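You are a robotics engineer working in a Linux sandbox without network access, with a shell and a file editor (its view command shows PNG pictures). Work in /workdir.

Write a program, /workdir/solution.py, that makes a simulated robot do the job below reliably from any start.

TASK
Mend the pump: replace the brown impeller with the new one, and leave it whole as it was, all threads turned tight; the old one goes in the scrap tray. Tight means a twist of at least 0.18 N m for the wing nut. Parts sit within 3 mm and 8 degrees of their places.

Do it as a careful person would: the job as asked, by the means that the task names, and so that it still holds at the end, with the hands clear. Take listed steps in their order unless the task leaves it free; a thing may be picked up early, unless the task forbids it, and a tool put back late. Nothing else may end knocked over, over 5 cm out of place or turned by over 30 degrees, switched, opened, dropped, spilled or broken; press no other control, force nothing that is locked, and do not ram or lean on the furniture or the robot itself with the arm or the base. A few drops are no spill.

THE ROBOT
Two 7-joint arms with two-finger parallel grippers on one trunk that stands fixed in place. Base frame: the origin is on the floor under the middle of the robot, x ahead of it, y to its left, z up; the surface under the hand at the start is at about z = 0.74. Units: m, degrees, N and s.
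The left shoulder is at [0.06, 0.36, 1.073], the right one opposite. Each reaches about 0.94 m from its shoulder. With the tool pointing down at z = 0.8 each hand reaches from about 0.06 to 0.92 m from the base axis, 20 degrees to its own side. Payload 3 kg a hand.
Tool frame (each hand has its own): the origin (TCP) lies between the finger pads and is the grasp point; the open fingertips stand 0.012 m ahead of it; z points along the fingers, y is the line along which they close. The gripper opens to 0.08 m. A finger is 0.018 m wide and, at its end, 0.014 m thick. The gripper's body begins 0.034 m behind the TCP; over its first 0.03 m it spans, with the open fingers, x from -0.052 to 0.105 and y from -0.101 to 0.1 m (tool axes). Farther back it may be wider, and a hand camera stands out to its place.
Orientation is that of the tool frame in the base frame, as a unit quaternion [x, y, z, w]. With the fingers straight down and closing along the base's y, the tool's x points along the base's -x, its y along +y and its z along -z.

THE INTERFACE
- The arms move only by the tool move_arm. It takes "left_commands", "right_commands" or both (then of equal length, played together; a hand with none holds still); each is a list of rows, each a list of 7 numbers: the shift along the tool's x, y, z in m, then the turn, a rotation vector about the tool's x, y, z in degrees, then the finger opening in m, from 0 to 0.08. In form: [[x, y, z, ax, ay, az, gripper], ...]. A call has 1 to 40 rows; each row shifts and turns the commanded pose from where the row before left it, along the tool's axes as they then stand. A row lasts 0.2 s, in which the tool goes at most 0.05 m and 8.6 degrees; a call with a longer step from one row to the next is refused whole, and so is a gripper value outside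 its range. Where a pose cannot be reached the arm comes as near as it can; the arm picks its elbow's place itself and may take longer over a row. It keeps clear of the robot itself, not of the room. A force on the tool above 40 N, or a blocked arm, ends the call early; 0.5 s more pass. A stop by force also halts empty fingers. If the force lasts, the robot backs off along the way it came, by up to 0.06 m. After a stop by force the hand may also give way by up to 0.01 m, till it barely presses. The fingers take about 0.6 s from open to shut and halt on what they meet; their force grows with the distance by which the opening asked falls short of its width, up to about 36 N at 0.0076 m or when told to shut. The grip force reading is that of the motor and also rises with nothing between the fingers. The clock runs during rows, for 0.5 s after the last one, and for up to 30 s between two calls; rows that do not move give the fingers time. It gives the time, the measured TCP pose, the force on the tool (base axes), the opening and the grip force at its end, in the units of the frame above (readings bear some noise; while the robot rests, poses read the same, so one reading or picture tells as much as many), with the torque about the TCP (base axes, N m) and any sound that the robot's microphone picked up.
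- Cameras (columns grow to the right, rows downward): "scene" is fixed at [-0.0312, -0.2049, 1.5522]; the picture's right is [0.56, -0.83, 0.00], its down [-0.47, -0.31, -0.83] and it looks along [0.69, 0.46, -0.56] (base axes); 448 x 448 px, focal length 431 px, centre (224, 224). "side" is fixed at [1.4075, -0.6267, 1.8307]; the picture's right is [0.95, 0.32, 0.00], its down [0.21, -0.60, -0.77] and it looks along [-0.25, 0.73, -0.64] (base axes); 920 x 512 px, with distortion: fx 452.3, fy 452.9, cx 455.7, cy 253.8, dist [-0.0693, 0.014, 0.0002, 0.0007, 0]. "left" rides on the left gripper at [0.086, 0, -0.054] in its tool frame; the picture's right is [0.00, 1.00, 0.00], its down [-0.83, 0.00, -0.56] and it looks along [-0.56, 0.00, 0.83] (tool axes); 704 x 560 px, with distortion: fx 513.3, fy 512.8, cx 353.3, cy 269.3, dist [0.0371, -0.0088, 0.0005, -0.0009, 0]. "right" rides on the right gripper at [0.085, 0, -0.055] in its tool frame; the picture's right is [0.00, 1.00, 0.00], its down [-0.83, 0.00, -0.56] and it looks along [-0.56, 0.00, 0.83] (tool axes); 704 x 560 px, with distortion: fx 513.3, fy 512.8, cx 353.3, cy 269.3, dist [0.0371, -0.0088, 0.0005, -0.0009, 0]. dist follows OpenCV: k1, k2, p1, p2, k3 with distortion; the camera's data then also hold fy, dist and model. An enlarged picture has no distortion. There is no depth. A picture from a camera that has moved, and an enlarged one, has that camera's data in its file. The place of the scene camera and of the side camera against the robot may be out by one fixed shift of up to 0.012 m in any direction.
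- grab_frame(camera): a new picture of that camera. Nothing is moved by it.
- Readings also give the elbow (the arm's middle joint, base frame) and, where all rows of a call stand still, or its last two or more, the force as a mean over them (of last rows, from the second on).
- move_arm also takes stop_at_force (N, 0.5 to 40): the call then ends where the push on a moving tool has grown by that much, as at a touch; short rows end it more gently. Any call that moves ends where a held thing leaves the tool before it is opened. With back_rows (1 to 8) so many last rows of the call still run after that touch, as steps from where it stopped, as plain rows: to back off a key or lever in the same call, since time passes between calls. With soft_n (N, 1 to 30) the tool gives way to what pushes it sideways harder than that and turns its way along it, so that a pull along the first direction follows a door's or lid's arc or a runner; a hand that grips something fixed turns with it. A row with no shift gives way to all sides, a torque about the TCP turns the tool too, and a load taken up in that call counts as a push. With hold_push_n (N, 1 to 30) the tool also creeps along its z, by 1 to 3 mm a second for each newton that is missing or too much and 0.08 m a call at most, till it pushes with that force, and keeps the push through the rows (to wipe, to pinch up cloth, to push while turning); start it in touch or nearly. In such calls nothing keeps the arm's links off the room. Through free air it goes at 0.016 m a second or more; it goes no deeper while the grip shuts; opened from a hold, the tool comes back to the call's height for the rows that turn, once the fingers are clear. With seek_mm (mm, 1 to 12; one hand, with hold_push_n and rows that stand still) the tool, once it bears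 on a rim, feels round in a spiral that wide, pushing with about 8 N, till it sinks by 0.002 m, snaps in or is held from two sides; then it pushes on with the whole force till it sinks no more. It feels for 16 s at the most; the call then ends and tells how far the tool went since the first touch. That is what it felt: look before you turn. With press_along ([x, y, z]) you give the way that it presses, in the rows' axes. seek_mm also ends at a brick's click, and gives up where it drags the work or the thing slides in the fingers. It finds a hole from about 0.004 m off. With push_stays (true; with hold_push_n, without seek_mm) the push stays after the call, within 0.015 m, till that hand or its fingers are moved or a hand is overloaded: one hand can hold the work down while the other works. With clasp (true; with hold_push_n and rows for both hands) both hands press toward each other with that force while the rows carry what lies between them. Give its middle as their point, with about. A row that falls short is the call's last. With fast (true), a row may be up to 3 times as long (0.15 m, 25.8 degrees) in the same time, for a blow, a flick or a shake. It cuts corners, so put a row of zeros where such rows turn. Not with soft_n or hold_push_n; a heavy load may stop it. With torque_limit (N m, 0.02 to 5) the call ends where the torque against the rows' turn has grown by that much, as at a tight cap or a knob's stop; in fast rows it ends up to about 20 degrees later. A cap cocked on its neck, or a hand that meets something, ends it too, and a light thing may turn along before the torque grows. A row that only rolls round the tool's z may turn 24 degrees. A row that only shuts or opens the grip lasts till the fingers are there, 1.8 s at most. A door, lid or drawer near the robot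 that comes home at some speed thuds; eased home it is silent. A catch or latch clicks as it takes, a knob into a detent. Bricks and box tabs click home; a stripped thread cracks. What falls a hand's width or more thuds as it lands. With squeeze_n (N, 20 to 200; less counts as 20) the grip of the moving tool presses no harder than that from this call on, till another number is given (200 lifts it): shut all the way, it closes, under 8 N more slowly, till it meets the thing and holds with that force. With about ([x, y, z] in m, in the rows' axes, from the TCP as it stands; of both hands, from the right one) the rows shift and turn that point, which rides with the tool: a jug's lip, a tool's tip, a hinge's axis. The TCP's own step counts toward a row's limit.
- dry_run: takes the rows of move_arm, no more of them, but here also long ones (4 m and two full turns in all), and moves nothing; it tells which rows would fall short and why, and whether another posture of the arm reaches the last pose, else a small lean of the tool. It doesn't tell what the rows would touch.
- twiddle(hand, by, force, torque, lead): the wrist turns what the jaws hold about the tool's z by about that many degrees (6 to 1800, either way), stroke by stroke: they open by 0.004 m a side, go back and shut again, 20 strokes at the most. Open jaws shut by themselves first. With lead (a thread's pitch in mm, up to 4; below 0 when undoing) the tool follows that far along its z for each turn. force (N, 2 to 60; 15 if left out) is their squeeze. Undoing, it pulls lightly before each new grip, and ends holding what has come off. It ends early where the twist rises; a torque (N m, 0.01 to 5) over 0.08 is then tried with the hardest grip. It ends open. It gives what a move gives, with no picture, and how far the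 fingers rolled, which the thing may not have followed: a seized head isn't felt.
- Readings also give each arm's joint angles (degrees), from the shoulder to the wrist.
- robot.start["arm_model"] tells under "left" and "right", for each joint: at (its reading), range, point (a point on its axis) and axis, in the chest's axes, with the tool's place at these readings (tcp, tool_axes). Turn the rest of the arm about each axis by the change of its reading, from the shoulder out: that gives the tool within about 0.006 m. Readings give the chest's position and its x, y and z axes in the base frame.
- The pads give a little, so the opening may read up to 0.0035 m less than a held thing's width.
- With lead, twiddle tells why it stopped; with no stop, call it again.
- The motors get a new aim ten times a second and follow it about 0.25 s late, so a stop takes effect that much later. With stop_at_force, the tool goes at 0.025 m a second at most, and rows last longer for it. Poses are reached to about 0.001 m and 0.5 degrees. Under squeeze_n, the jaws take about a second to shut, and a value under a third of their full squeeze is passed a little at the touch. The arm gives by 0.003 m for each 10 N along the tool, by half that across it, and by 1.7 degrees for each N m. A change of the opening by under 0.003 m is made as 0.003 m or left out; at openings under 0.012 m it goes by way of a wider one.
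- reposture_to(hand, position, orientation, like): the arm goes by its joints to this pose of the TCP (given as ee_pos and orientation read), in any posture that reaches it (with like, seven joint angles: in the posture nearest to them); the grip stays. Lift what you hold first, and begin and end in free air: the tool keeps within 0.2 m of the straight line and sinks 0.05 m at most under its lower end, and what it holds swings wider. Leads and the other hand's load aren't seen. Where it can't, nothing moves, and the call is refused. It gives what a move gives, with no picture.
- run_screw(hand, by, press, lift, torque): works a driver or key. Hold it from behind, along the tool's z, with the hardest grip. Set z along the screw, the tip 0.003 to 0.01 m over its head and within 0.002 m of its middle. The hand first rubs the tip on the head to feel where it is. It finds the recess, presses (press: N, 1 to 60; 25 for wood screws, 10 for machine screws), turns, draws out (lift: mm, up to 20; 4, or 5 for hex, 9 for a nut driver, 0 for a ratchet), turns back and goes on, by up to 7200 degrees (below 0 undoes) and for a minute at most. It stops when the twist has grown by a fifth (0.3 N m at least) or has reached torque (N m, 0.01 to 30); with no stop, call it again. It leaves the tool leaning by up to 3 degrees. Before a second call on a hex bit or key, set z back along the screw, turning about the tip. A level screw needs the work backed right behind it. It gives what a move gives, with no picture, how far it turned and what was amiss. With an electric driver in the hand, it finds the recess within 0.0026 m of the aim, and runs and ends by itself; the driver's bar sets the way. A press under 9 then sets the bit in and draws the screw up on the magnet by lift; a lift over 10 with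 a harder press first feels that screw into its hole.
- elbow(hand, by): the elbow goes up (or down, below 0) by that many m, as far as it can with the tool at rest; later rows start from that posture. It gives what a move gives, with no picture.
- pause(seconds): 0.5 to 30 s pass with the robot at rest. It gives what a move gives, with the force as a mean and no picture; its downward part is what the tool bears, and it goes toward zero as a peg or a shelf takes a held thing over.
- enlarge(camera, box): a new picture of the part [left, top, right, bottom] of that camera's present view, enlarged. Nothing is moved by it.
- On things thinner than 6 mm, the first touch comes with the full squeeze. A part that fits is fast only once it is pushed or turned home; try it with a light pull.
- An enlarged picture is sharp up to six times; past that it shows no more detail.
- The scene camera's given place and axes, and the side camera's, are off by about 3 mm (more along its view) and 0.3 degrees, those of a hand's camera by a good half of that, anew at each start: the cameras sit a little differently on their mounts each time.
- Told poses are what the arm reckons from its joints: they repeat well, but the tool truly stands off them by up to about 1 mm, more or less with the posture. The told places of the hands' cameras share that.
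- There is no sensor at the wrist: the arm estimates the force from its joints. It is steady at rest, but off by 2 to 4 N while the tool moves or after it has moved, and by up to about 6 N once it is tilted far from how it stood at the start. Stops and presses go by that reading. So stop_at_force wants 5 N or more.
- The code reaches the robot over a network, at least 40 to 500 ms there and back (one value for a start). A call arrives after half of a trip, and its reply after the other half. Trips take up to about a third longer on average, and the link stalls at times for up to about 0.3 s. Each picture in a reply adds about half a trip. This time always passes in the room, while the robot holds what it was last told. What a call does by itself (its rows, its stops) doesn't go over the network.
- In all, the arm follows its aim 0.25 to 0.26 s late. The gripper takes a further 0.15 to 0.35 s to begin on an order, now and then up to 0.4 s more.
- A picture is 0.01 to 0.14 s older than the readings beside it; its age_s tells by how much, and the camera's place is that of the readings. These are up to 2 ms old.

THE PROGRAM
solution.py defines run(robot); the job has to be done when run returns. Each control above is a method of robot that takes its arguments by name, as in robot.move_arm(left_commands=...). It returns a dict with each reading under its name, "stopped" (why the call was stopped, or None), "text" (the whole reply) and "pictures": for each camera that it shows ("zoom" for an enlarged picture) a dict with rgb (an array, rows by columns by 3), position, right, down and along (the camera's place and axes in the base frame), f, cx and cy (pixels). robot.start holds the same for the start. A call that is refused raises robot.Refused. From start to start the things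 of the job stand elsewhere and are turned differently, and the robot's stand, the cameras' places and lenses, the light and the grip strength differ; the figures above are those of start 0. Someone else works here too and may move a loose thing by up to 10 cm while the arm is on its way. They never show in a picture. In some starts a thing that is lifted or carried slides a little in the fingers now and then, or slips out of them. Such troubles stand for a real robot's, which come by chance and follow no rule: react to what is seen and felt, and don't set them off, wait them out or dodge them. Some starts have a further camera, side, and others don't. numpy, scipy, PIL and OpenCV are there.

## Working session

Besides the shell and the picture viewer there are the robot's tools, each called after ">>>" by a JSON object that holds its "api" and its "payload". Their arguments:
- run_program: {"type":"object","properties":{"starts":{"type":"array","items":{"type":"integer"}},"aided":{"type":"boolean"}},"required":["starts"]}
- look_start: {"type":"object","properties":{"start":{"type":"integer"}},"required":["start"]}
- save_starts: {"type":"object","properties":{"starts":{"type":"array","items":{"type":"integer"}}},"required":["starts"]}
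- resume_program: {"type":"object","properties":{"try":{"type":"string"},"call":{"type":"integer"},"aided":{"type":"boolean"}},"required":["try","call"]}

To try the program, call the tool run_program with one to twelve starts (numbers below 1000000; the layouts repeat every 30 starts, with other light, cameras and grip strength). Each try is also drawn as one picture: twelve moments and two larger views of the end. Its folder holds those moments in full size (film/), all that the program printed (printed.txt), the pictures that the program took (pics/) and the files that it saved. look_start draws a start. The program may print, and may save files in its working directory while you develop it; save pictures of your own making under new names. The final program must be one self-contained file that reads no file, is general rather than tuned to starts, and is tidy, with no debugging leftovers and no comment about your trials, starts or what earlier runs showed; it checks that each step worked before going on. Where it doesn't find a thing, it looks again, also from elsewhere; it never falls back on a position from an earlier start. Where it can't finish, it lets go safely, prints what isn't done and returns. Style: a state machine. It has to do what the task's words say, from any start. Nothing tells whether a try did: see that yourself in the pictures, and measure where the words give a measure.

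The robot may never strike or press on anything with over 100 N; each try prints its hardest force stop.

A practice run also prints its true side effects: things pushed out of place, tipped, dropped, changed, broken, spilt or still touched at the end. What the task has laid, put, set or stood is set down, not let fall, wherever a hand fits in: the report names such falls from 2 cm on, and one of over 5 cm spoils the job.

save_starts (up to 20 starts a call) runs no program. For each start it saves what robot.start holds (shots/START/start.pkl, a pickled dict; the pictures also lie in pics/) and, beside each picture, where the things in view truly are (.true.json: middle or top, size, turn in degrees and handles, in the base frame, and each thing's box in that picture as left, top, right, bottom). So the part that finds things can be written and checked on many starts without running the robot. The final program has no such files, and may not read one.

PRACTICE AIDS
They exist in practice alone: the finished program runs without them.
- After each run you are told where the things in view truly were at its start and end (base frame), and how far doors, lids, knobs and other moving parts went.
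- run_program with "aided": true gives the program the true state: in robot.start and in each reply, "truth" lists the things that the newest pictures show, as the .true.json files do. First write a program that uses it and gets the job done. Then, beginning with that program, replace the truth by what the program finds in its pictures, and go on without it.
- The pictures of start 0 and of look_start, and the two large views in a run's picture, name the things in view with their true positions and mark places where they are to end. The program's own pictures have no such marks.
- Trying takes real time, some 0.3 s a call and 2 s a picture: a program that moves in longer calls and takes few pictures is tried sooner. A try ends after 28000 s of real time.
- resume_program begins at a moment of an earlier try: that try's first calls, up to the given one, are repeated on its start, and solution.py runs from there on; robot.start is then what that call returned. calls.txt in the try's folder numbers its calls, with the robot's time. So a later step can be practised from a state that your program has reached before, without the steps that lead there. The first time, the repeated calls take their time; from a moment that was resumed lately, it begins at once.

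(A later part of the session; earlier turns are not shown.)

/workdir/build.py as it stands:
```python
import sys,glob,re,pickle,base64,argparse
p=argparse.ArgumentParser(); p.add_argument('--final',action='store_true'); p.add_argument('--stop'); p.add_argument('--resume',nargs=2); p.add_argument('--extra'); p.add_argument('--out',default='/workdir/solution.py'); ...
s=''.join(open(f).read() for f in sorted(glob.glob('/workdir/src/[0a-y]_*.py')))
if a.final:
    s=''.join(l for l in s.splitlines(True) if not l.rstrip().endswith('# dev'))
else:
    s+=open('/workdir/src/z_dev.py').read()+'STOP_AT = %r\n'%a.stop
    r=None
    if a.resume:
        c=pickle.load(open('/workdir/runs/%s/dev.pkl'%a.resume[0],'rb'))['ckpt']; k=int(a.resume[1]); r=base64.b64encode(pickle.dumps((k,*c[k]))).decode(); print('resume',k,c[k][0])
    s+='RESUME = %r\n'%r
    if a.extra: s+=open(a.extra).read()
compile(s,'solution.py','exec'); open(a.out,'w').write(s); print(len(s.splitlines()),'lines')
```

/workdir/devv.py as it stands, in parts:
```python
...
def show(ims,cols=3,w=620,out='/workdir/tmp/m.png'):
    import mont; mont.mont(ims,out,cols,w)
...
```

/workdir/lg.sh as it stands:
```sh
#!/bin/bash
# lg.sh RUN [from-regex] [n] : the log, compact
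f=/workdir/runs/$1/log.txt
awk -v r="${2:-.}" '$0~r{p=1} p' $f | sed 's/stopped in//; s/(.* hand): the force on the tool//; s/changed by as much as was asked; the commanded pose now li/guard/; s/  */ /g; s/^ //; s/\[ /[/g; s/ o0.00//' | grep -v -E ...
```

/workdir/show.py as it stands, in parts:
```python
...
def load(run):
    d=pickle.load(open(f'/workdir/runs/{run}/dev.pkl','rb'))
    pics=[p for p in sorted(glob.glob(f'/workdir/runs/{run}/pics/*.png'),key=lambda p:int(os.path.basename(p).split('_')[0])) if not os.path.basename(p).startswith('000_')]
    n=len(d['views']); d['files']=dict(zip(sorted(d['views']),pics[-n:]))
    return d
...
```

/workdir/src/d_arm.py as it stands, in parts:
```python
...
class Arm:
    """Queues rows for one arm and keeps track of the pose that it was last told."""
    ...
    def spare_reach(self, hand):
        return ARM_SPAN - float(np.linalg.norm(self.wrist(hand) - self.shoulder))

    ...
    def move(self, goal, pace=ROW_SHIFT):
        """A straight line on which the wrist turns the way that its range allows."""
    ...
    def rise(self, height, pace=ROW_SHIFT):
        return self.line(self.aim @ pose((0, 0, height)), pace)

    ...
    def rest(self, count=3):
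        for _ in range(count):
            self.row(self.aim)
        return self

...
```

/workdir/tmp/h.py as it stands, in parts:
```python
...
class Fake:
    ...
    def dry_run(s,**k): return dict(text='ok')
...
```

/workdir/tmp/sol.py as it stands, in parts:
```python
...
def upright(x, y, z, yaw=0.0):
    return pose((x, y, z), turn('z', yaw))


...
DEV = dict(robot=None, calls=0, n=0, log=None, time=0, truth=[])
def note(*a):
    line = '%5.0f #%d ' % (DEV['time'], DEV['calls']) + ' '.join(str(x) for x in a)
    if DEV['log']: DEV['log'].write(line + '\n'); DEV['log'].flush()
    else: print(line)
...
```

View /workdir/tmp/m.png

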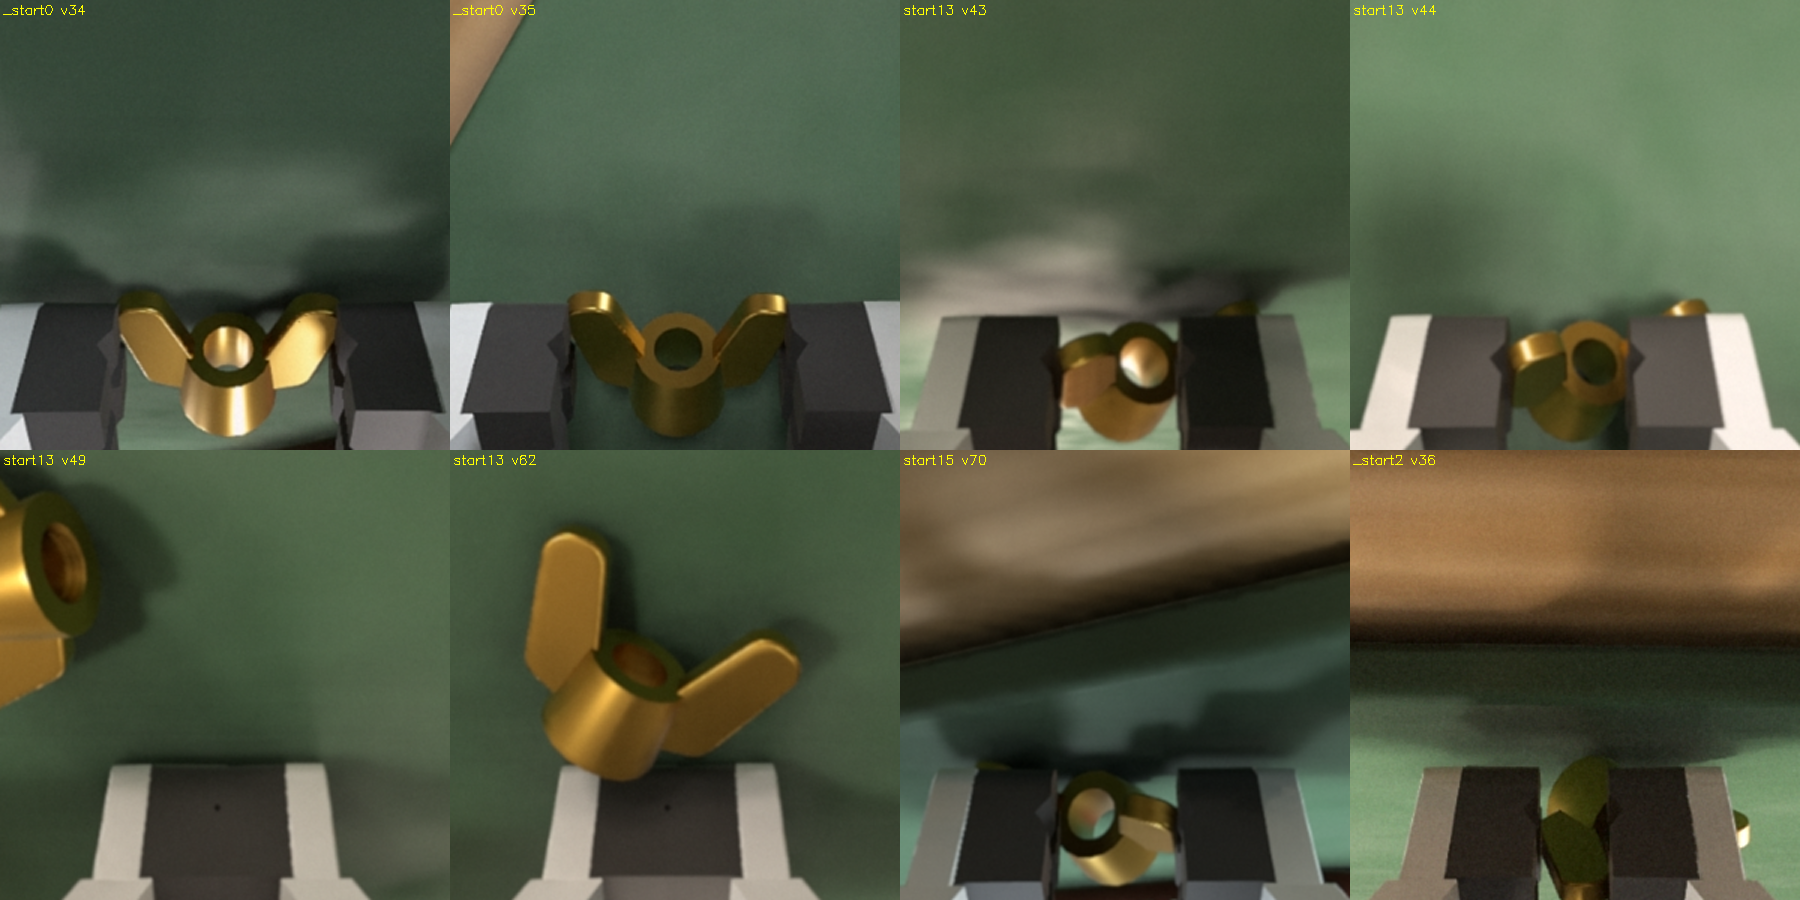

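```bash
cd /workdir && tail -12 runs/024_start15/calls.txt | cut -c1-400; ls runs/024_start15/film | tail -4; ./lg.sh 024_start15 'DROPPED 2' 20; echo; ./lg.sh 024_start7 'DROPPED 2' 400 'settle|spot|refit|grip moved|guard' | cut -c1-130 | head -60
```

```text
237 519.6 s move_arm
238 522.1 s move_arm
239 524.7 s move_arm
240 528.3 s move_arm
241 528.7 s grab_frame
242 532.9 s move_arm
243 533.4 s grab_frame
244 537.0 s move_arm
245 538.2 s move_arm
246 539.4 s move_arm
247 540.6 s move_arm
248 545.9 s move_arm
08_270s.png
09_362s.png
10_456s.png
11_546s.png
522 #238 DROPPED 2 (723.8 -59.5 857.2) y-152.4 t0.2
528 #241 spot wing nut 2 (697.4 -22.4 772.5) y37.1 t129.7 s0.80 o0.14 n13 v75
533 #243 spot wing nut 2 (762.5 -54.3 750.0) y30.4 t0.0 s0.85 o0.34 n6 v76
537 #244 short right [0.0373 0.0046 0.0002 0.0003 -0.004 0.1094] (778.2 -56.4 990.0) y-170.6 t0.0
538 #245 short right [3.620e-02 4.500e-03 -1.000e-04 2.000e-04 -2.000e-03 1.154e-01] (778.2 -56.4 990.0) y-170.6 t0.0
539 #246 short right [3.630e-02 4.600e-03 -1.000e-04 2.200e-03 -1.800e-03 1.154e-01] (778.2 -56.4 990.0) y-170.6 t0.0
539 #246 FAILED the right arm cannot get to its place ([([0.723, -0.06, 0.817], 25.0, 0)], array([0.7237, -0.0595, 0.8675]))
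541 #247 short right [-0.382 -0.4053 0.0836 0. 0. 3.0936] (360.0 -468.1 1080.0) y0.0 t0.0

380 #215 DROPPED 2 (614.1 239.8 856.1) y-150.2 t1.0
394 #224 size up wing nut 2 (761.2 327.9 756.9) y100.4 t97.4 s0.69 n349 v62
394 #224 FOUND bench (761.2 327.9 756.9) y100.4 t97.4 ([([0.772, 0.328, 0.756], 86.0, 97)], array([0.7714, 0.3275, 0.7556]))
406 #230 size up wing nut 2 (761.2 327.9 756.7) y99.4 t97.6 s0.67 n344 v65
411 #232 dry (770.2 331.9 762.6) y-45.0 t0.0 every row is in reach
422 #237 pinch height -0.5 [-2. 0.2 0.6] (770.2 331.9 762.6) y-45.0 t0.0
423 #238 pinch wing nut 2 0.0276 [-2.3 0.1 0.5]
434 #243 release height -0.7 [-2.1 0. 0.5] 0.0276 (616.7 7.8 756.8) y-20.4 t97.4
446 #251 size up wing nut 2 (615.7 7.2 756.5) y-20.5 t97.0 s0.67 n333 v70
446 #252 dry (606.4 -7.4 762.6) y-122.5 t43.0 every row is in reach
446 #253 dry (606.4 -7.4 770.8) y-122.5 t30.0 every row is in reach
461 #259 pinch height 2.4 [-2.7 1.4 1.4] (606.4 -7.4 762.6) y-122.5 t43.0
463 #260 stop left row 4 (left hand): the held thing left the tool; the commanded pose is now the measured one [-1.8 -0.2 1.1] (60
463 #260 pinch wing nut 2 0.0 [-1.8 -0.2 1.1]
463 #261 TROUBLE the fingers missed the wing nut 2
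480 #270 size up wing nut 2 (615.3 14.1 756.9) y-64.6 t97.2 s0.74 n377 v75
491 #276 size up wing nut 2 (615.2 14.2 756.4) y-64.3 t96.9 s0.75 n380 v78
491 #277 dry (601.5 3.5 762.4) y38.0 t26.0 every row is in reach
491 #278 dry (601.5 3.5 770.2) y38.0 t50.0 every row is in reach
507 #284 pinch height 2.7 [-1.7 1.6 2. ] (601.5 3.5 762.4) y38.0 t26.0
509 #285 pinch wing nut 2 0.0081 [-0.7 0.4 -0.2]
517 #290 release height 6.6 [-2.6 2.6 1.6] 0.0081 (598.3 1.8 756.6) y-64.7 t21.2
523 #294 TROUBLE the left hand cannot get at the wing nut 2
535 #301 size up wing nut 2 (599.4 -1.9 758.2) y49.0 t102.1 s0.32 n154 v84
549 #309 size up wing nut 2 (599.5 -2.2 758.4) y49.4 t104.4 s0.31 n153 v88
563 #317 size up wing nut 2 (599.6 -2.1 758.6) y50.5 t103.3 s0.31 n152 v92
577 #325 size up wing nut 2 (599.7 -2.0 758.2) y47.7 t104.6 s0.31 n153 v96
591 #333 size up wing nut 2 (599.3 -1.9 758.0) y47.2 t103.0 s0.31 n155 v100
607 #341 size up wing nut 2 (599.4 -1.8 757.0) y43.4 t99.3 s0.33 n164 v104
621 #349 size up wing nut 2 (597.0 -5.1 765.5) y40.4 t110.5 s0.31 n150 v108
635 #357 size up wing nut 2 (599.6 -1.9 758.6) y46.4 t104.5 s0.30 n151 v112
650 #365 size up wing nut 2 (599.4 -1.6 757.6) y47.6 t101.0 s0.31 n155 v116
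656 #366 short left [-0.002 0.0001 -0.0009 -0.002 0. 0.008 ] (600.0 440.0 1050.0) y0.0 t0.0
672 #378 size up wing nut 2 (597.1 -4.9 765.7) y37.5 t113.2 s0.30 n144 v122
692 #385 short left [-0.002 -0.0007 -0.0004 0.0031 -0.0025 -0.0022] (605.0 23.1 895.7) y-78.4 t0.0
696 #389 size up wing nut 2 (599.3 -3.2 760.9) y38.4 t113.5 s0.34 n163 v126
703 #390 short left [0.0023 0.0011 0.0006 0. 0. 0. ] (360.0 467.9 1080.0) y0.0 t0.0
722 #400 size up wing nut 2 (599.3 -1.7 757.2) y43.0 t99.1 s0.31 n155 v130
747 #410 size up wing nut 2 (599.2 -1.9 757.4) y47.0 t101.6 s0.32 n157 v134
770 #420 size up wing nut 2 (597.0 -4.9 766.3) y35.1 t113.4 s0.31 n148 v138
799 #434 size up wing nut 2 (599.3 -3.4 760.9) y43.5 t116.3 s0.33 n160 v144
799 #434 TROUBLE the wing nut 2 is nowhere to be seen
815 #443 size up wing nut 2 (597.2 -4.6 765.7) y35.9 t110.9 s0.32 n153 v148
829 #451 size up wing nut 2 (599.4 -2.1 757.7) y52.8 t100.5 s0.31 n155 v152
843 #459 size up wing nut 2 (599.1 -2.0 758.1) y47.6 t103.0 s0.32 n155 v156
858 #467 size up wing nut 2 (599.2 -2.4 758.3) y48.7 t105.2 s0.31 n152 v160
873 #475 size up wing nut 2 (599.7 -1.5 757.7) y39.2 t100.5 s0.32 n161 v164
879 #476 short left [-0.0006 0.002 0.0001 -0.004 -0.004 0. ] (420.0 -20.0 1180.0) y0.0 t0.0
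890 #484 size up wing nut 2 (597.1 -5.1 765.5) y38.7 t112.0 s0.32 n151 v168
898 #487 short left [-0.0016 -0.0008 -0.001 -0.0006 0.0082 -0.0011] (588.3 -20.6 895.7) y35.9 t0.0
905 #493 size up wing nut 2 (600.1 -2.5 758.3) y39.0 t109.8 s0.33 n160 v172
919 #501 size up wing nut 2 (599.4 -1.9 758.1) y48.0 t103.1 s0.31 n152 v176
928 #504 short left [-0.0006 -0.0005 -0.0019 0.002 -0.004 0.002 ] (380.0 360.0 1030.0) y0.0 t0.0
942 #514 size up wing nut 2 (600.0 -2.3 757.6) y37.3 t106.9 s0.32 n156 v182
964 #524 size up wing nut 2 (599.0 -3.5 761.6) y37.4 t113.7 s0.32 n152 v186
971 #525 short left [0.0018 0.0007 0.0006 -0.006 0.002 0. ] (360.0 467.9 1080.0) y0.0 t0.0
988 #532 short left [-0.0017 -0.0006 -0.0017 0.0021 -0.0069 -0.0031] (594.9 12.7 895.7) y-79.1 t0.0
992 #536 size up wing nut 2 (599.5 -1.8 757.1) y43.1 t98.2 s0.31 n156 v190
999 #537 short left [0.0012 -0.0004 0.0029 0.004 0.008 0.002 ] (360.0 467.9 1080.0) y0.0 t0.0
1012 #542 short left [-0.0008 -0.0006 0.0021 -0.0013 -0.0025 -0.0004] (588.1 -18.8 895.7) y36.1 t0.0
```

```bash
cd /workdir && python3 show.py 024_start7 4 450 82:220,120,480,380r 83:220,120,480,380r 84:220,120,480,380r 71:200,200,500,500r && python3 - <<'EOF'
import pickle,show,numpy as np
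d=show.load('024_start7'); print([t for t in d['views'][84]['truth'] if 'nut' in t['name']])
d=pickle.load(open('shots/15/start.pkl','rb')); print(d['arm_model']['right']['range'], d['arm_model']['right']['at'],d['arm_model']['right']['point'][0])
d=show.load('024_start15')
for v in (75,76): h=d['views'][v]['hand']; print(h[:3,3], np.degrees(np.arctan2(h[1,0],h[0,0])))
EOF
```

```text
[{'name': 'wing nut', 'centre': [0.671, 0.188, 0.817], 'size': [0.029, 0.014, 0.021], 'yaw': -93.0, 'tilt': 0, 'foot_top_z': [0.807, 0.828]}, {'name': 'wing nut', 'centre': [0.607, -0.007, 0.762], 'size': [0.029, 0.014, 0.021], 'yaw': -53.0, 'tilt': 49, 'foot_top_z': [0.744, 0.78]}, {'name': 'wing nut', 'centre': [0.586, 0.147, 0.817], 'size': [0.029, 0.014, 0.021], 'yaw': -93.0, 'tilt': 0, 'foot_top_z': [0.807, 0.828]}]
[[-164.0, 164.0], [-99.0, 99.0], [-164.0, 164.0], [6.0, 174.0], [-164.0, 164.0], [-33.0, 179.0], [-209.0, 119.0]] [-0.34, -17.68, 4.28, 139.33, 1.52, 58.32, 2.97] [0.06, -0.36, 0.0]
[ 0.73688507 -0.13568941  0.99090263] 99.37424855466546
[ 0.64675507 -0.07201567  0.99075868] 9.623703662496837
```

View /workdir/tmp/m.png

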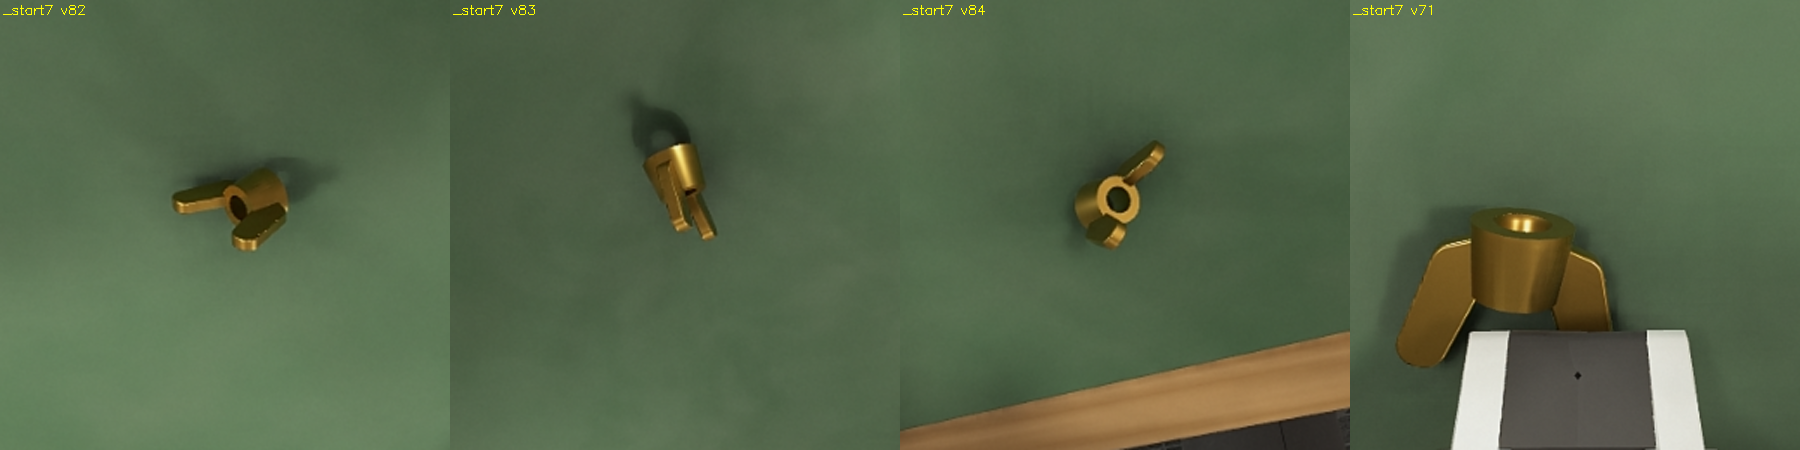

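View /workdir/runs/024_start15/film/11_546s.png

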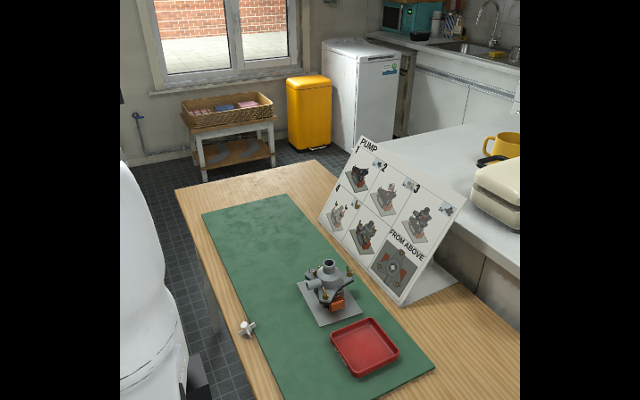

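```bash
cd /workdir && cat > tmp/x7.py <<'EOF'
def run(robot):
    DEV['log'] = open('log.txt', 'w')
    a = Arm.__new__(Arm); a.robot, a.side, a.reading = robot, 'right', robot.pause(seconds=0.5)
    a.shoulder, a.middle_roll, a.queue, a.opening, a.load = np.array([0.06, -0.36, 1.073]), 45., [], 0.04, None
    a.aim = a.pose
    goal = upright(0.7782, -0.0564, 0.99, -170.6)
    note(a.reading['right_joint angles'], a.spare_reach(goal))
    a.move(goal); note(len(a.queue), robot.dry_run(right_commands=a.queue)['text'])
    a.rest(1).run(); note(a.reading['text'])
    a.aim = a.pose; a.move(goal).rest().run(); note(a.reading['text'])
    a.aim = a.pose; a.rise(0.01).rest().run(); note(a.reading['text'])
EOF
python3 build.py --extra tmp/x7.py
```

```text
2227 lines
```

>>> {"api": "resume_program", "payload": {"try": "024_start15", "call": 243}}

```text
start 15: the program ran to its end; ended at 541 s after 5 calls; force stops 0; side effects: none; picture: runs/025_start15/film.png
truly, at the start (base frame, m): drain pump motor middle [0.751, -0.089, 0.784], turned -94.0 degrees; impeller middle [0.533, -0.093, 0.759], turned 0.0 degrees; pump housing middle [0.75, -0.089, 0.832], turned -94.0 degrees; wing nut middle [0.8, -0.093, 0.817], turned -94.0 degrees; wing nut middle [0.721, -0.041, 0.817], turned -94.0 degrees; wing nut middle [0.715, -0.133, 0.817], turned -94.0 degrees; scrap tray top [0.735, -0.254, 0.754], turned -90.0 degrees; green parts board middle [0.697, 0.037, 0.745], turned -90.0 degrees; scrap tray middle [0.735, -0.254, 0.761], turned -90.0 degrees; drain pump leaflet middle [0.972, 0.022, 0.873], turned -89.0 degrees
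truly, at the end (base frame, m): drain pump motor middle [0.743, -0.092, 0.784], turned -94.0 degrees; impeller middle [0.532, -0.093, 0.759], turned 0.0 degrees; pump housing middle [0.742, -0.092, 0.832], turned -94.0 degrees; wing nut middle [0.793, -0.095, 0.817], turned -94.0 degrees; wing nut middle [0.723, -0.06, 0.817], turned 25.0 degrees; wing nut middle [0.707, -0.135, 0.817], turned -94.0 degrees; brown impeller middle [0.739, -0.091, 0.816], turned -94.0 degrees; scrap tray top [0.735, -0.254, 0.754], turned -90.0 degrees; green parts board middle [0.697, 0.037, 0.745], turned -90.0 degrees; drain pump leaflet middle [0.972, 0.022, 0.873], turned -89.0 degrees; scrap tray middle [0.735, -0.254, 0.761], turned -90.0 degrees
```

```bash
cd /workdir && ls runs | tail -2; grep -v -E "^(left_|chest)" runs/025_start15/log.txt | cut -c1-600
```

```text
024_start7
025_start15
    0 #0 [147.6, -63.2, -95.3, 95.2, -63.6, 83.2, 50.3] 0.0166227032785915
    0 #0 11 right hand would fall short: row 10, 11 (row 10: joint 1 at its end (1 is at the shoulder); short by 0.003 m and 0.0 degrees; another posture of the arm reaches the last pose)
    0 #0 time: 538.6
right_ee_pos: [0.7424, -0.0612, 0.9901]
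right_orientation: [1.0, 0.027, -0.001, 0.0]
right_contact_force: [-1.4, 0.7, 0.8]
right_wrist_torque: [-0.11, -0.36, -0.18]
right_width: 0.0395
right_grasp_force: 0.0
right_joint angles: [163.8, -75.8, -91.6, 65.6, -76.4, 94.5, -133.4]
right_elbow: [0.378, -0.367, 1.1481]
right hand out of reach, approached as far as the arm can: row 10 (row 10: joint 1 at its end (1 is at the shoulder); short by 0.003 m and 0.0 degrees)
right joints allow a turn about the tool's z of: [250.0, -70.0]
    0 #0 time: 539.8
right_ee_pos: [0.7436, -0.0625, 0.9901]
right_orientation: [1.0, 0.024, 0.001, 0.001]
right_contact_force: [-0.2, 1.9, 0.9]
right_wrist_torque: [-0.18, -0.16, 0.16]
right_width: 0.0395
right_grasp_force: 0.2
right_joint angles: [163.6, -75.7, -91.6, 65.7, -76.5, 94.4, -133.2]
right_elbow: [0.378, -0.367, 1.1481]
right hand out of reach, approached as far as the arm can: row 1 (row 1: joint 1 at its end (1 is at the shoulder); short by 0.035 m and 6.0 degrees)
right joints allow a turn about the tool's z of: [250.0, -70.0]
    0 #0 time: 541.0
right_ee_pos: [0.7436, -0.0626, 0.9967]
right_orientation: [1.0, 0.024, 0.002, 0.001]
right_contact_force: [-0.3, -0.7, 0.7]
right_wrist_torque: [0.12, -0.16, -0.02]
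right_width: 0.0395
right_grasp_force: 0.0
right_joint angles: [163.8, -75.3, -91.4, 65.1, -76.2, 94.9, -133.4]
right_elbow: [0.3769, -0.3659, 1.151]
right hand out of reach, approached as far as the arm can: row 1 (row 1: joint 1 at its end (1 is at the shoulder); short by 0.004 m and 0.0 degrees)
right joints allow a turn about the tool's z of: [250.0, -70.0]
```

```bash
cd /workdir && python3 - <<'EOF'
import pickle,numpy as np
for s in (0,2,4,7,13,15):
    d=pickle.load(open(f'runs/020_start{s}/dev.pkl','rb')); print('start',s)
    for k,(st,p) in list(d['ckpt'].items())[::1]:
        m=p['main']; r=p['arms'][m]['reading']; o='left' if m=='right' else 'right'; r2=p['arms'][o]['reading']
        print('  %-18s'%st[:18],m[0],np.round(r[m+'_joint angles']).astype(int)[:6],np.round(r[m+'_ee_pos'],2), np.round(r2[o+'_joint angles']).astype(int)[:3])
EOF
```

```text
start 0
  survey             l [  0 -11   1 130   0  61] [0.55 0.35 1.08] [23 -5  5]
  calibrate          l [ 13  -8  31 111   4  77] [ 0.42 -0.02  1.18] [  2 -46 -20]
  take_off_nuts      l [-36  21  58 128 -26  44] [0.56 0.16 0.92] [  2 -46 -20]
  take_off_nuts      l [ 18  28  22 124 -21  31] [ 0.48 -0.01  0.82] [  2 -46 -20]
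  take_off_nuts      l [ 20  17 -17 143  14  21] [0.53 0.35 0.82] [  2 -46 -20]
  take_off_housing   l [ 48  46 -19  90  19  47] [ 0.65 -0.01  0.82] [  2 -46 -20]
  pull_old_impeller  l [ 56  39 -51 118  45  45] [0.64 0.3  0.85] [  2 -46 -20]
  scrap_old_impeller l [ 46  17 -27 133  70  34] [0.56 0.16 0.88] [ 8 44 29]
  fit_new_impeller   l [ 62  48 -20  95  66  19] [ 0.61 -0.13  0.83] [-34 -44  13]
  fit_housing        l [ 87  32 -66 127  42  47] [0.56 0.16 0.9 ] [-34 -44  13]
  put_on_nuts        l [ 82  24 -61 128  31  44] [0.56 0.16 0.91] [-34 -44  13]
  put_on_nuts        l [ 50  31 -28 117  23  38] [0.61 0.13 0.84] [-34 -44  13]
  put_on_nuts        l [ -4  19  19 133 -12  30] [0.56 0.22 0.84] [-34 -44  13]
  inspect            l [-17  22  40 135 -27  32] [0.52 0.14 0.84] [-34 -44  13]
start 2
  survey             l [  4 -23   3 149   2  54] [0.46 0.31 1.03] [17 12  6]
  calibrate          l [ 14  -8  30 110   4  77] [ 0.42 -0.02  1.18] [ -3 -45 -15]
  draw_pump_near     l [ -8  61  47  60 -42  74] [0.8  0.13 0.92] [ -3 -45 -15]
  take_off_nuts      l [  0  42  23  81 -18  60] [0.75 0.14 0.93] [ -3 -45 -15]
  take_off_nuts      l [-52  41  46 118 -46  41] [0.64 0.41 0.82] [ -3 -45 -15]
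  take_off_nuts      l [  9  51  34  89 -35  51] [ 0.62 -0.05  0.82] [ -3 -45 -15]
  take_off_housing   l [-35  51  35  89 -34  51] [0.75 0.44 0.82] [ -3 -45 -15]
  pull_old_impeller  l [ -6  35  10 104  -9  42] [0.71 0.33 0.85] [ -3 -45 -15]
  scrap_old_impeller l [-24  54  46  90  -8  43] [0.75 0.14 0.88] [29 49 -4]
  fit_new_impeller   l [-16 -43  -4 156  -2  67] [0.36 0.47 1.08] [ 24  55 -10]
  fit_housing        l [ -7  46  33  81 -26  61] [0.75 0.15 0.91] [  4 -46 -21]
  put_on_nuts        l [ -2  43  26  83 -20  58] [0.75 0.15 0.92] [  4 -46 -21]
  put_on_nuts        l [ -5  64  36  61 -36  66] [0.8  0.15 0.85] [  4 -46 -21]
  put_on_nuts        l [ -8  42  26  97 -24  47] [0.71 0.19 0.84] [  4 -46 -21]
  put_pump_back      l [ -7  52  37  85 -35  55] [0.72 0.1  0.85] [  4 -46 -21]
  inspect            l [  1  55  28  60 -24  70] [0.8  0.13 0.93] [  4 -46 -21]
start 4
  survey             l [ -8 -40   4 160   3  60] [0.38 0.38 1.04] [28 13  6]
  calibrate          l [  5  -9  39 111   6  77] [ 0.42 -0.02  1.18] [  3 -46 -20]
  take_off_nuts      l [-16   0  22 143   0  36] [0.53 0.31 0.92] [  3 -46 -20]
  take_off_nuts      l [  2  15 -18 146  13  20] [0.49 0.5  0.82] [  3 -46 -20]
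  take_off_nuts      l [ 31  41 -41 112  41  42] [0.66 0.45 0.82] [  3 -46 -20]
  take_off_housing   l [ 70  27 -38 133  35  30] [0.51 0.12 0.82] [  3 -46 -20]
  pull_old_impeller  l [ 72  44 -55 114  48  49] [0.62 0.15 0.85] [  3 -46 -20]
  scrap_old_impeller l [ 43  14 -45 137  51  54] [0.52 0.31 0.88] [61 38 -9]
  fit_new_impeller   l [ 56  38 -25 106  64  52] [ 0.56 -0.04  0.83] [ 10 -48 -26]
  fit_housing        l [ 85  15 -77 143  24  36] [0.52 0.31 0.9 ] [ 10 -48 -26]
  put_on_nuts        l [ 94  21 -86 142  33  41] [0.52 0.31 0.92] [ 10 -48 -26]
  put_on_nuts        l [  5  17  -2 135   1  28] [0.57 0.33 0.85] [ 10 -48 -26]
  put_on_nuts        l [-51   9  50 152 -18  23] [0.48 0.35 0.84] [ 10 -48 -26]
  inspect            l [-50  22  57 143 -38  31] [0.51 0.26 0.84] [ 10 -48 -26]
start 7
  survey             l [  1  -4   0 126   0  58] [0.58 0.35 1.05] [24  0  4]
  calibrate          l [ 14  -8  30 111   4  77] [ 0.42 -0.02  1.18] [  2 -46 -20]
  take_off_nuts      l [-37  30  57 118 -34  50] [0.62 0.19 0.92] [  2 -46 -20]
  take_off_nuts      l [  9  44  26  97 -26  44] [ 0.63 -0.    0.82] [  2 -46 -20]
  take_off_nuts      l [ 9 45 -5 90  6 46] [0.76 0.31 0.82] [  2 -46 -20]
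  take_off_housing   l [ 44  35  -9 108  10  38] [ 0.58 -0.    0.82] [  2 -46 -20]
  pull_old_impeller  l [ 37  34 -38 115  32  41] [0.66 0.36 0.85] [  2 -46 -20]
  scrap_old_impeller l [ 24  23 -14 119  52  47] [0.62 0.19 0.88] [ 56  35 -20]
  fit_new_impeller   l [ 55  68 -23  61  19  25] [ 0.72 -0.19  0.83] [  6 -46 -23]
  fit_housing        l [ 64  28 -49 119  30  46] [0.61 0.19 0.9 ] [ 20 -52 -34]
  put_on_nuts        l [ 74  32 -60 119  36  49] [0.61 0.19 0.92] [ 20 -52 -34]
  put_on_nuts        l [ 39  35 -25 108  21  41] [0.67 0.19 0.85] [ 20 -52 -34]
  put_on_nuts        l [  0  14  14 130  -5  37] [0.58 0.24 0.9 ] [ 20 -52 -34]
  put_on_nuts        l [ 22  20  -8 130   5  30] [0.58 0.24 0.84] [ 20 -52 -34]
  put_on_nuts        l [ 10  18  12 124  -6  38] [0.58 0.14 0.89] [ 20 -52 -34]
  put_pump_back      l [ -7  27  29 123 -22  35] [0.58 0.14 0.84] [ 20 -52 -34]
  inspect            l [ -2  17  20 120  -8  44] [0.62 0.19 0.93] [ 20 -52 -34]
start 13
  survey             l [ 10   0   6 128   0  52] [0.57 0.22 1.01] [11  2  5]
  calibrate          l [ 18  -8  27 111   4  77] [ 0.42 -0.02  1.18] [ -5 -44 -13]
  draw_pump_near     l [ -1  61  44  56 -40  75] [0.78 0.08 0.93] [ -5 -44 -13]
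  take_off_nuts      l [  9  44  17  76 -14  62] [0.75 0.09 0.93] [ -5 -44 -13]
  take_off_nuts      l [-28  40  38 112 -36  40] [0.66 0.26 0.82] [ -5 -44 -13]
  take_off_nuts      l [-26  45  36 102 -36  45] [0.71 0.28 0.82] [ -5 -44 -13]
  take_off_housing   l [-31  39  34 112 -33  39] [0.67 0.33 0.82] [ -5 -44 -13]
  pull_old_impeller  l [-16  33   5 106  -4  41] [0.69 0.48 0.85] [ -5 -44 -13]
  scrap_old_impeller l [-19  58  47  82 -11  51] [0.75 0.09 0.88] [25 44 -2]
  fit_new_impeller   l [ 34  64  -3  65 -14  23] [ 0.78 -0.09  0.83] [ -4 -44 -14]
  fit_housing        l [17 45  6 78 -6 58] [0.75 0.09 0.9 ] [ -4 -44 -14]
  put_on_nuts        l [22 43 -1 78  0 58] [0.75 0.09 0.92] [ -4 -44 -14]
  put_on_nuts        l [16 59  4 61 -4 61] [0.8  0.12 0.85] [ -4 -44 -14]
  put_on_nuts        l [-12  48  40  93 -37  53] [0.7  0.12 0.85] [ -4 -44 -14]
  put_pump_back      l [ 13  54  18  72 -18  57] [0.74 0.04 0.85] [ -4 -44 -14]
  inspect            l [ 14  56  13  55 -11  70] [0.79 0.08 0.93] [ -4 -44 -14]
start 15
  survey             l [ 12   6   7 116  -1  58] [0.6  0.17 1.04] [  0 -18   4]
  calibrate          r [-10 -44  -9 156  -7  68] [ 0.36 -0.47  1.08] [18 -8 26]
  draw_pump_near     r [ 48  50 -39  76  32  65] [ 0.75 -0.09  0.93] [ -2 -45 -16]
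  take_off_nuts      r [ 43  45 -30  79  24  62] [ 0.74 -0.09  0.93] [ -2 -45 -16]
  take_off_nuts      r [ 42  31 -29 122  28  32] [ 0.62 -0.24  0.82] [ -2 -45 -16]
  take_off_nuts      r [ 37  31 -30 122  27  31] [ 0.63 -0.3   0.82] [ -2 -45 -16]
  take_off_housing   r [ 37  25 -19 128  17  29] [ 0.58 -0.2   0.82] [ -2 -45 -16]
  pull_old_impeller  r [ 47  44 -13  89  12  49] [0.63 0.06 0.85] [ -2 -45 -16]
  scrap_old_impeller r [ 2 43 18 90 24 42] [ 0.74 -0.09  0.88] [ 30  44 -10]
  scrap_old_impeller r [-12  30  34 128  62  11] [ 0.59 -0.15  0.82] [ -2 -45 -16]
  fit_new_impeller   r [ 19  42 -12  94  11  44] [ 0.74 -0.25  0.83] [ -2 -45 -16]
  fit_housing        r [ 33  43 -15  81  13  57] [ 0.74 -0.09  0.91] [ -2 -45 -16]
  fit_housing        r [34 30 -5 89  3 62] [ 0.66 -0.01  0.99] [ -2 -45 -16]
  put_on_nuts        r [25 41 -5 81  4 58] [ 0.74 -0.09  0.92] [ -2 -45 -16]
  put_on_nuts        r [ 28  59 -14  61  14  61] [ 0.79 -0.1   0.84] [ -2 -45 -16]
  put_on_nuts        r [ 40  48 -19  82  18  52] [ 0.71 -0.04  0.85] [ -2 -45 -16]
  put_on_nuts        r [42 45 -7 89  9 46] [0.62 0.06 0.82] [ -2 -45 -16]
  put_on_nuts        r [ 45  46 -10  89  11  47] [0.62 0.06 0.82] [ -2 -45 -16]
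  put_pump_back      r [ 43  43 -27  96  25  47] [ 0.7  -0.13  0.84] [ -2 -45 -16]
  inspect            r [ 54  54 -49  74  41  69] [ 0.75 -0.09  0.93] [ -2 -45 -16]
```

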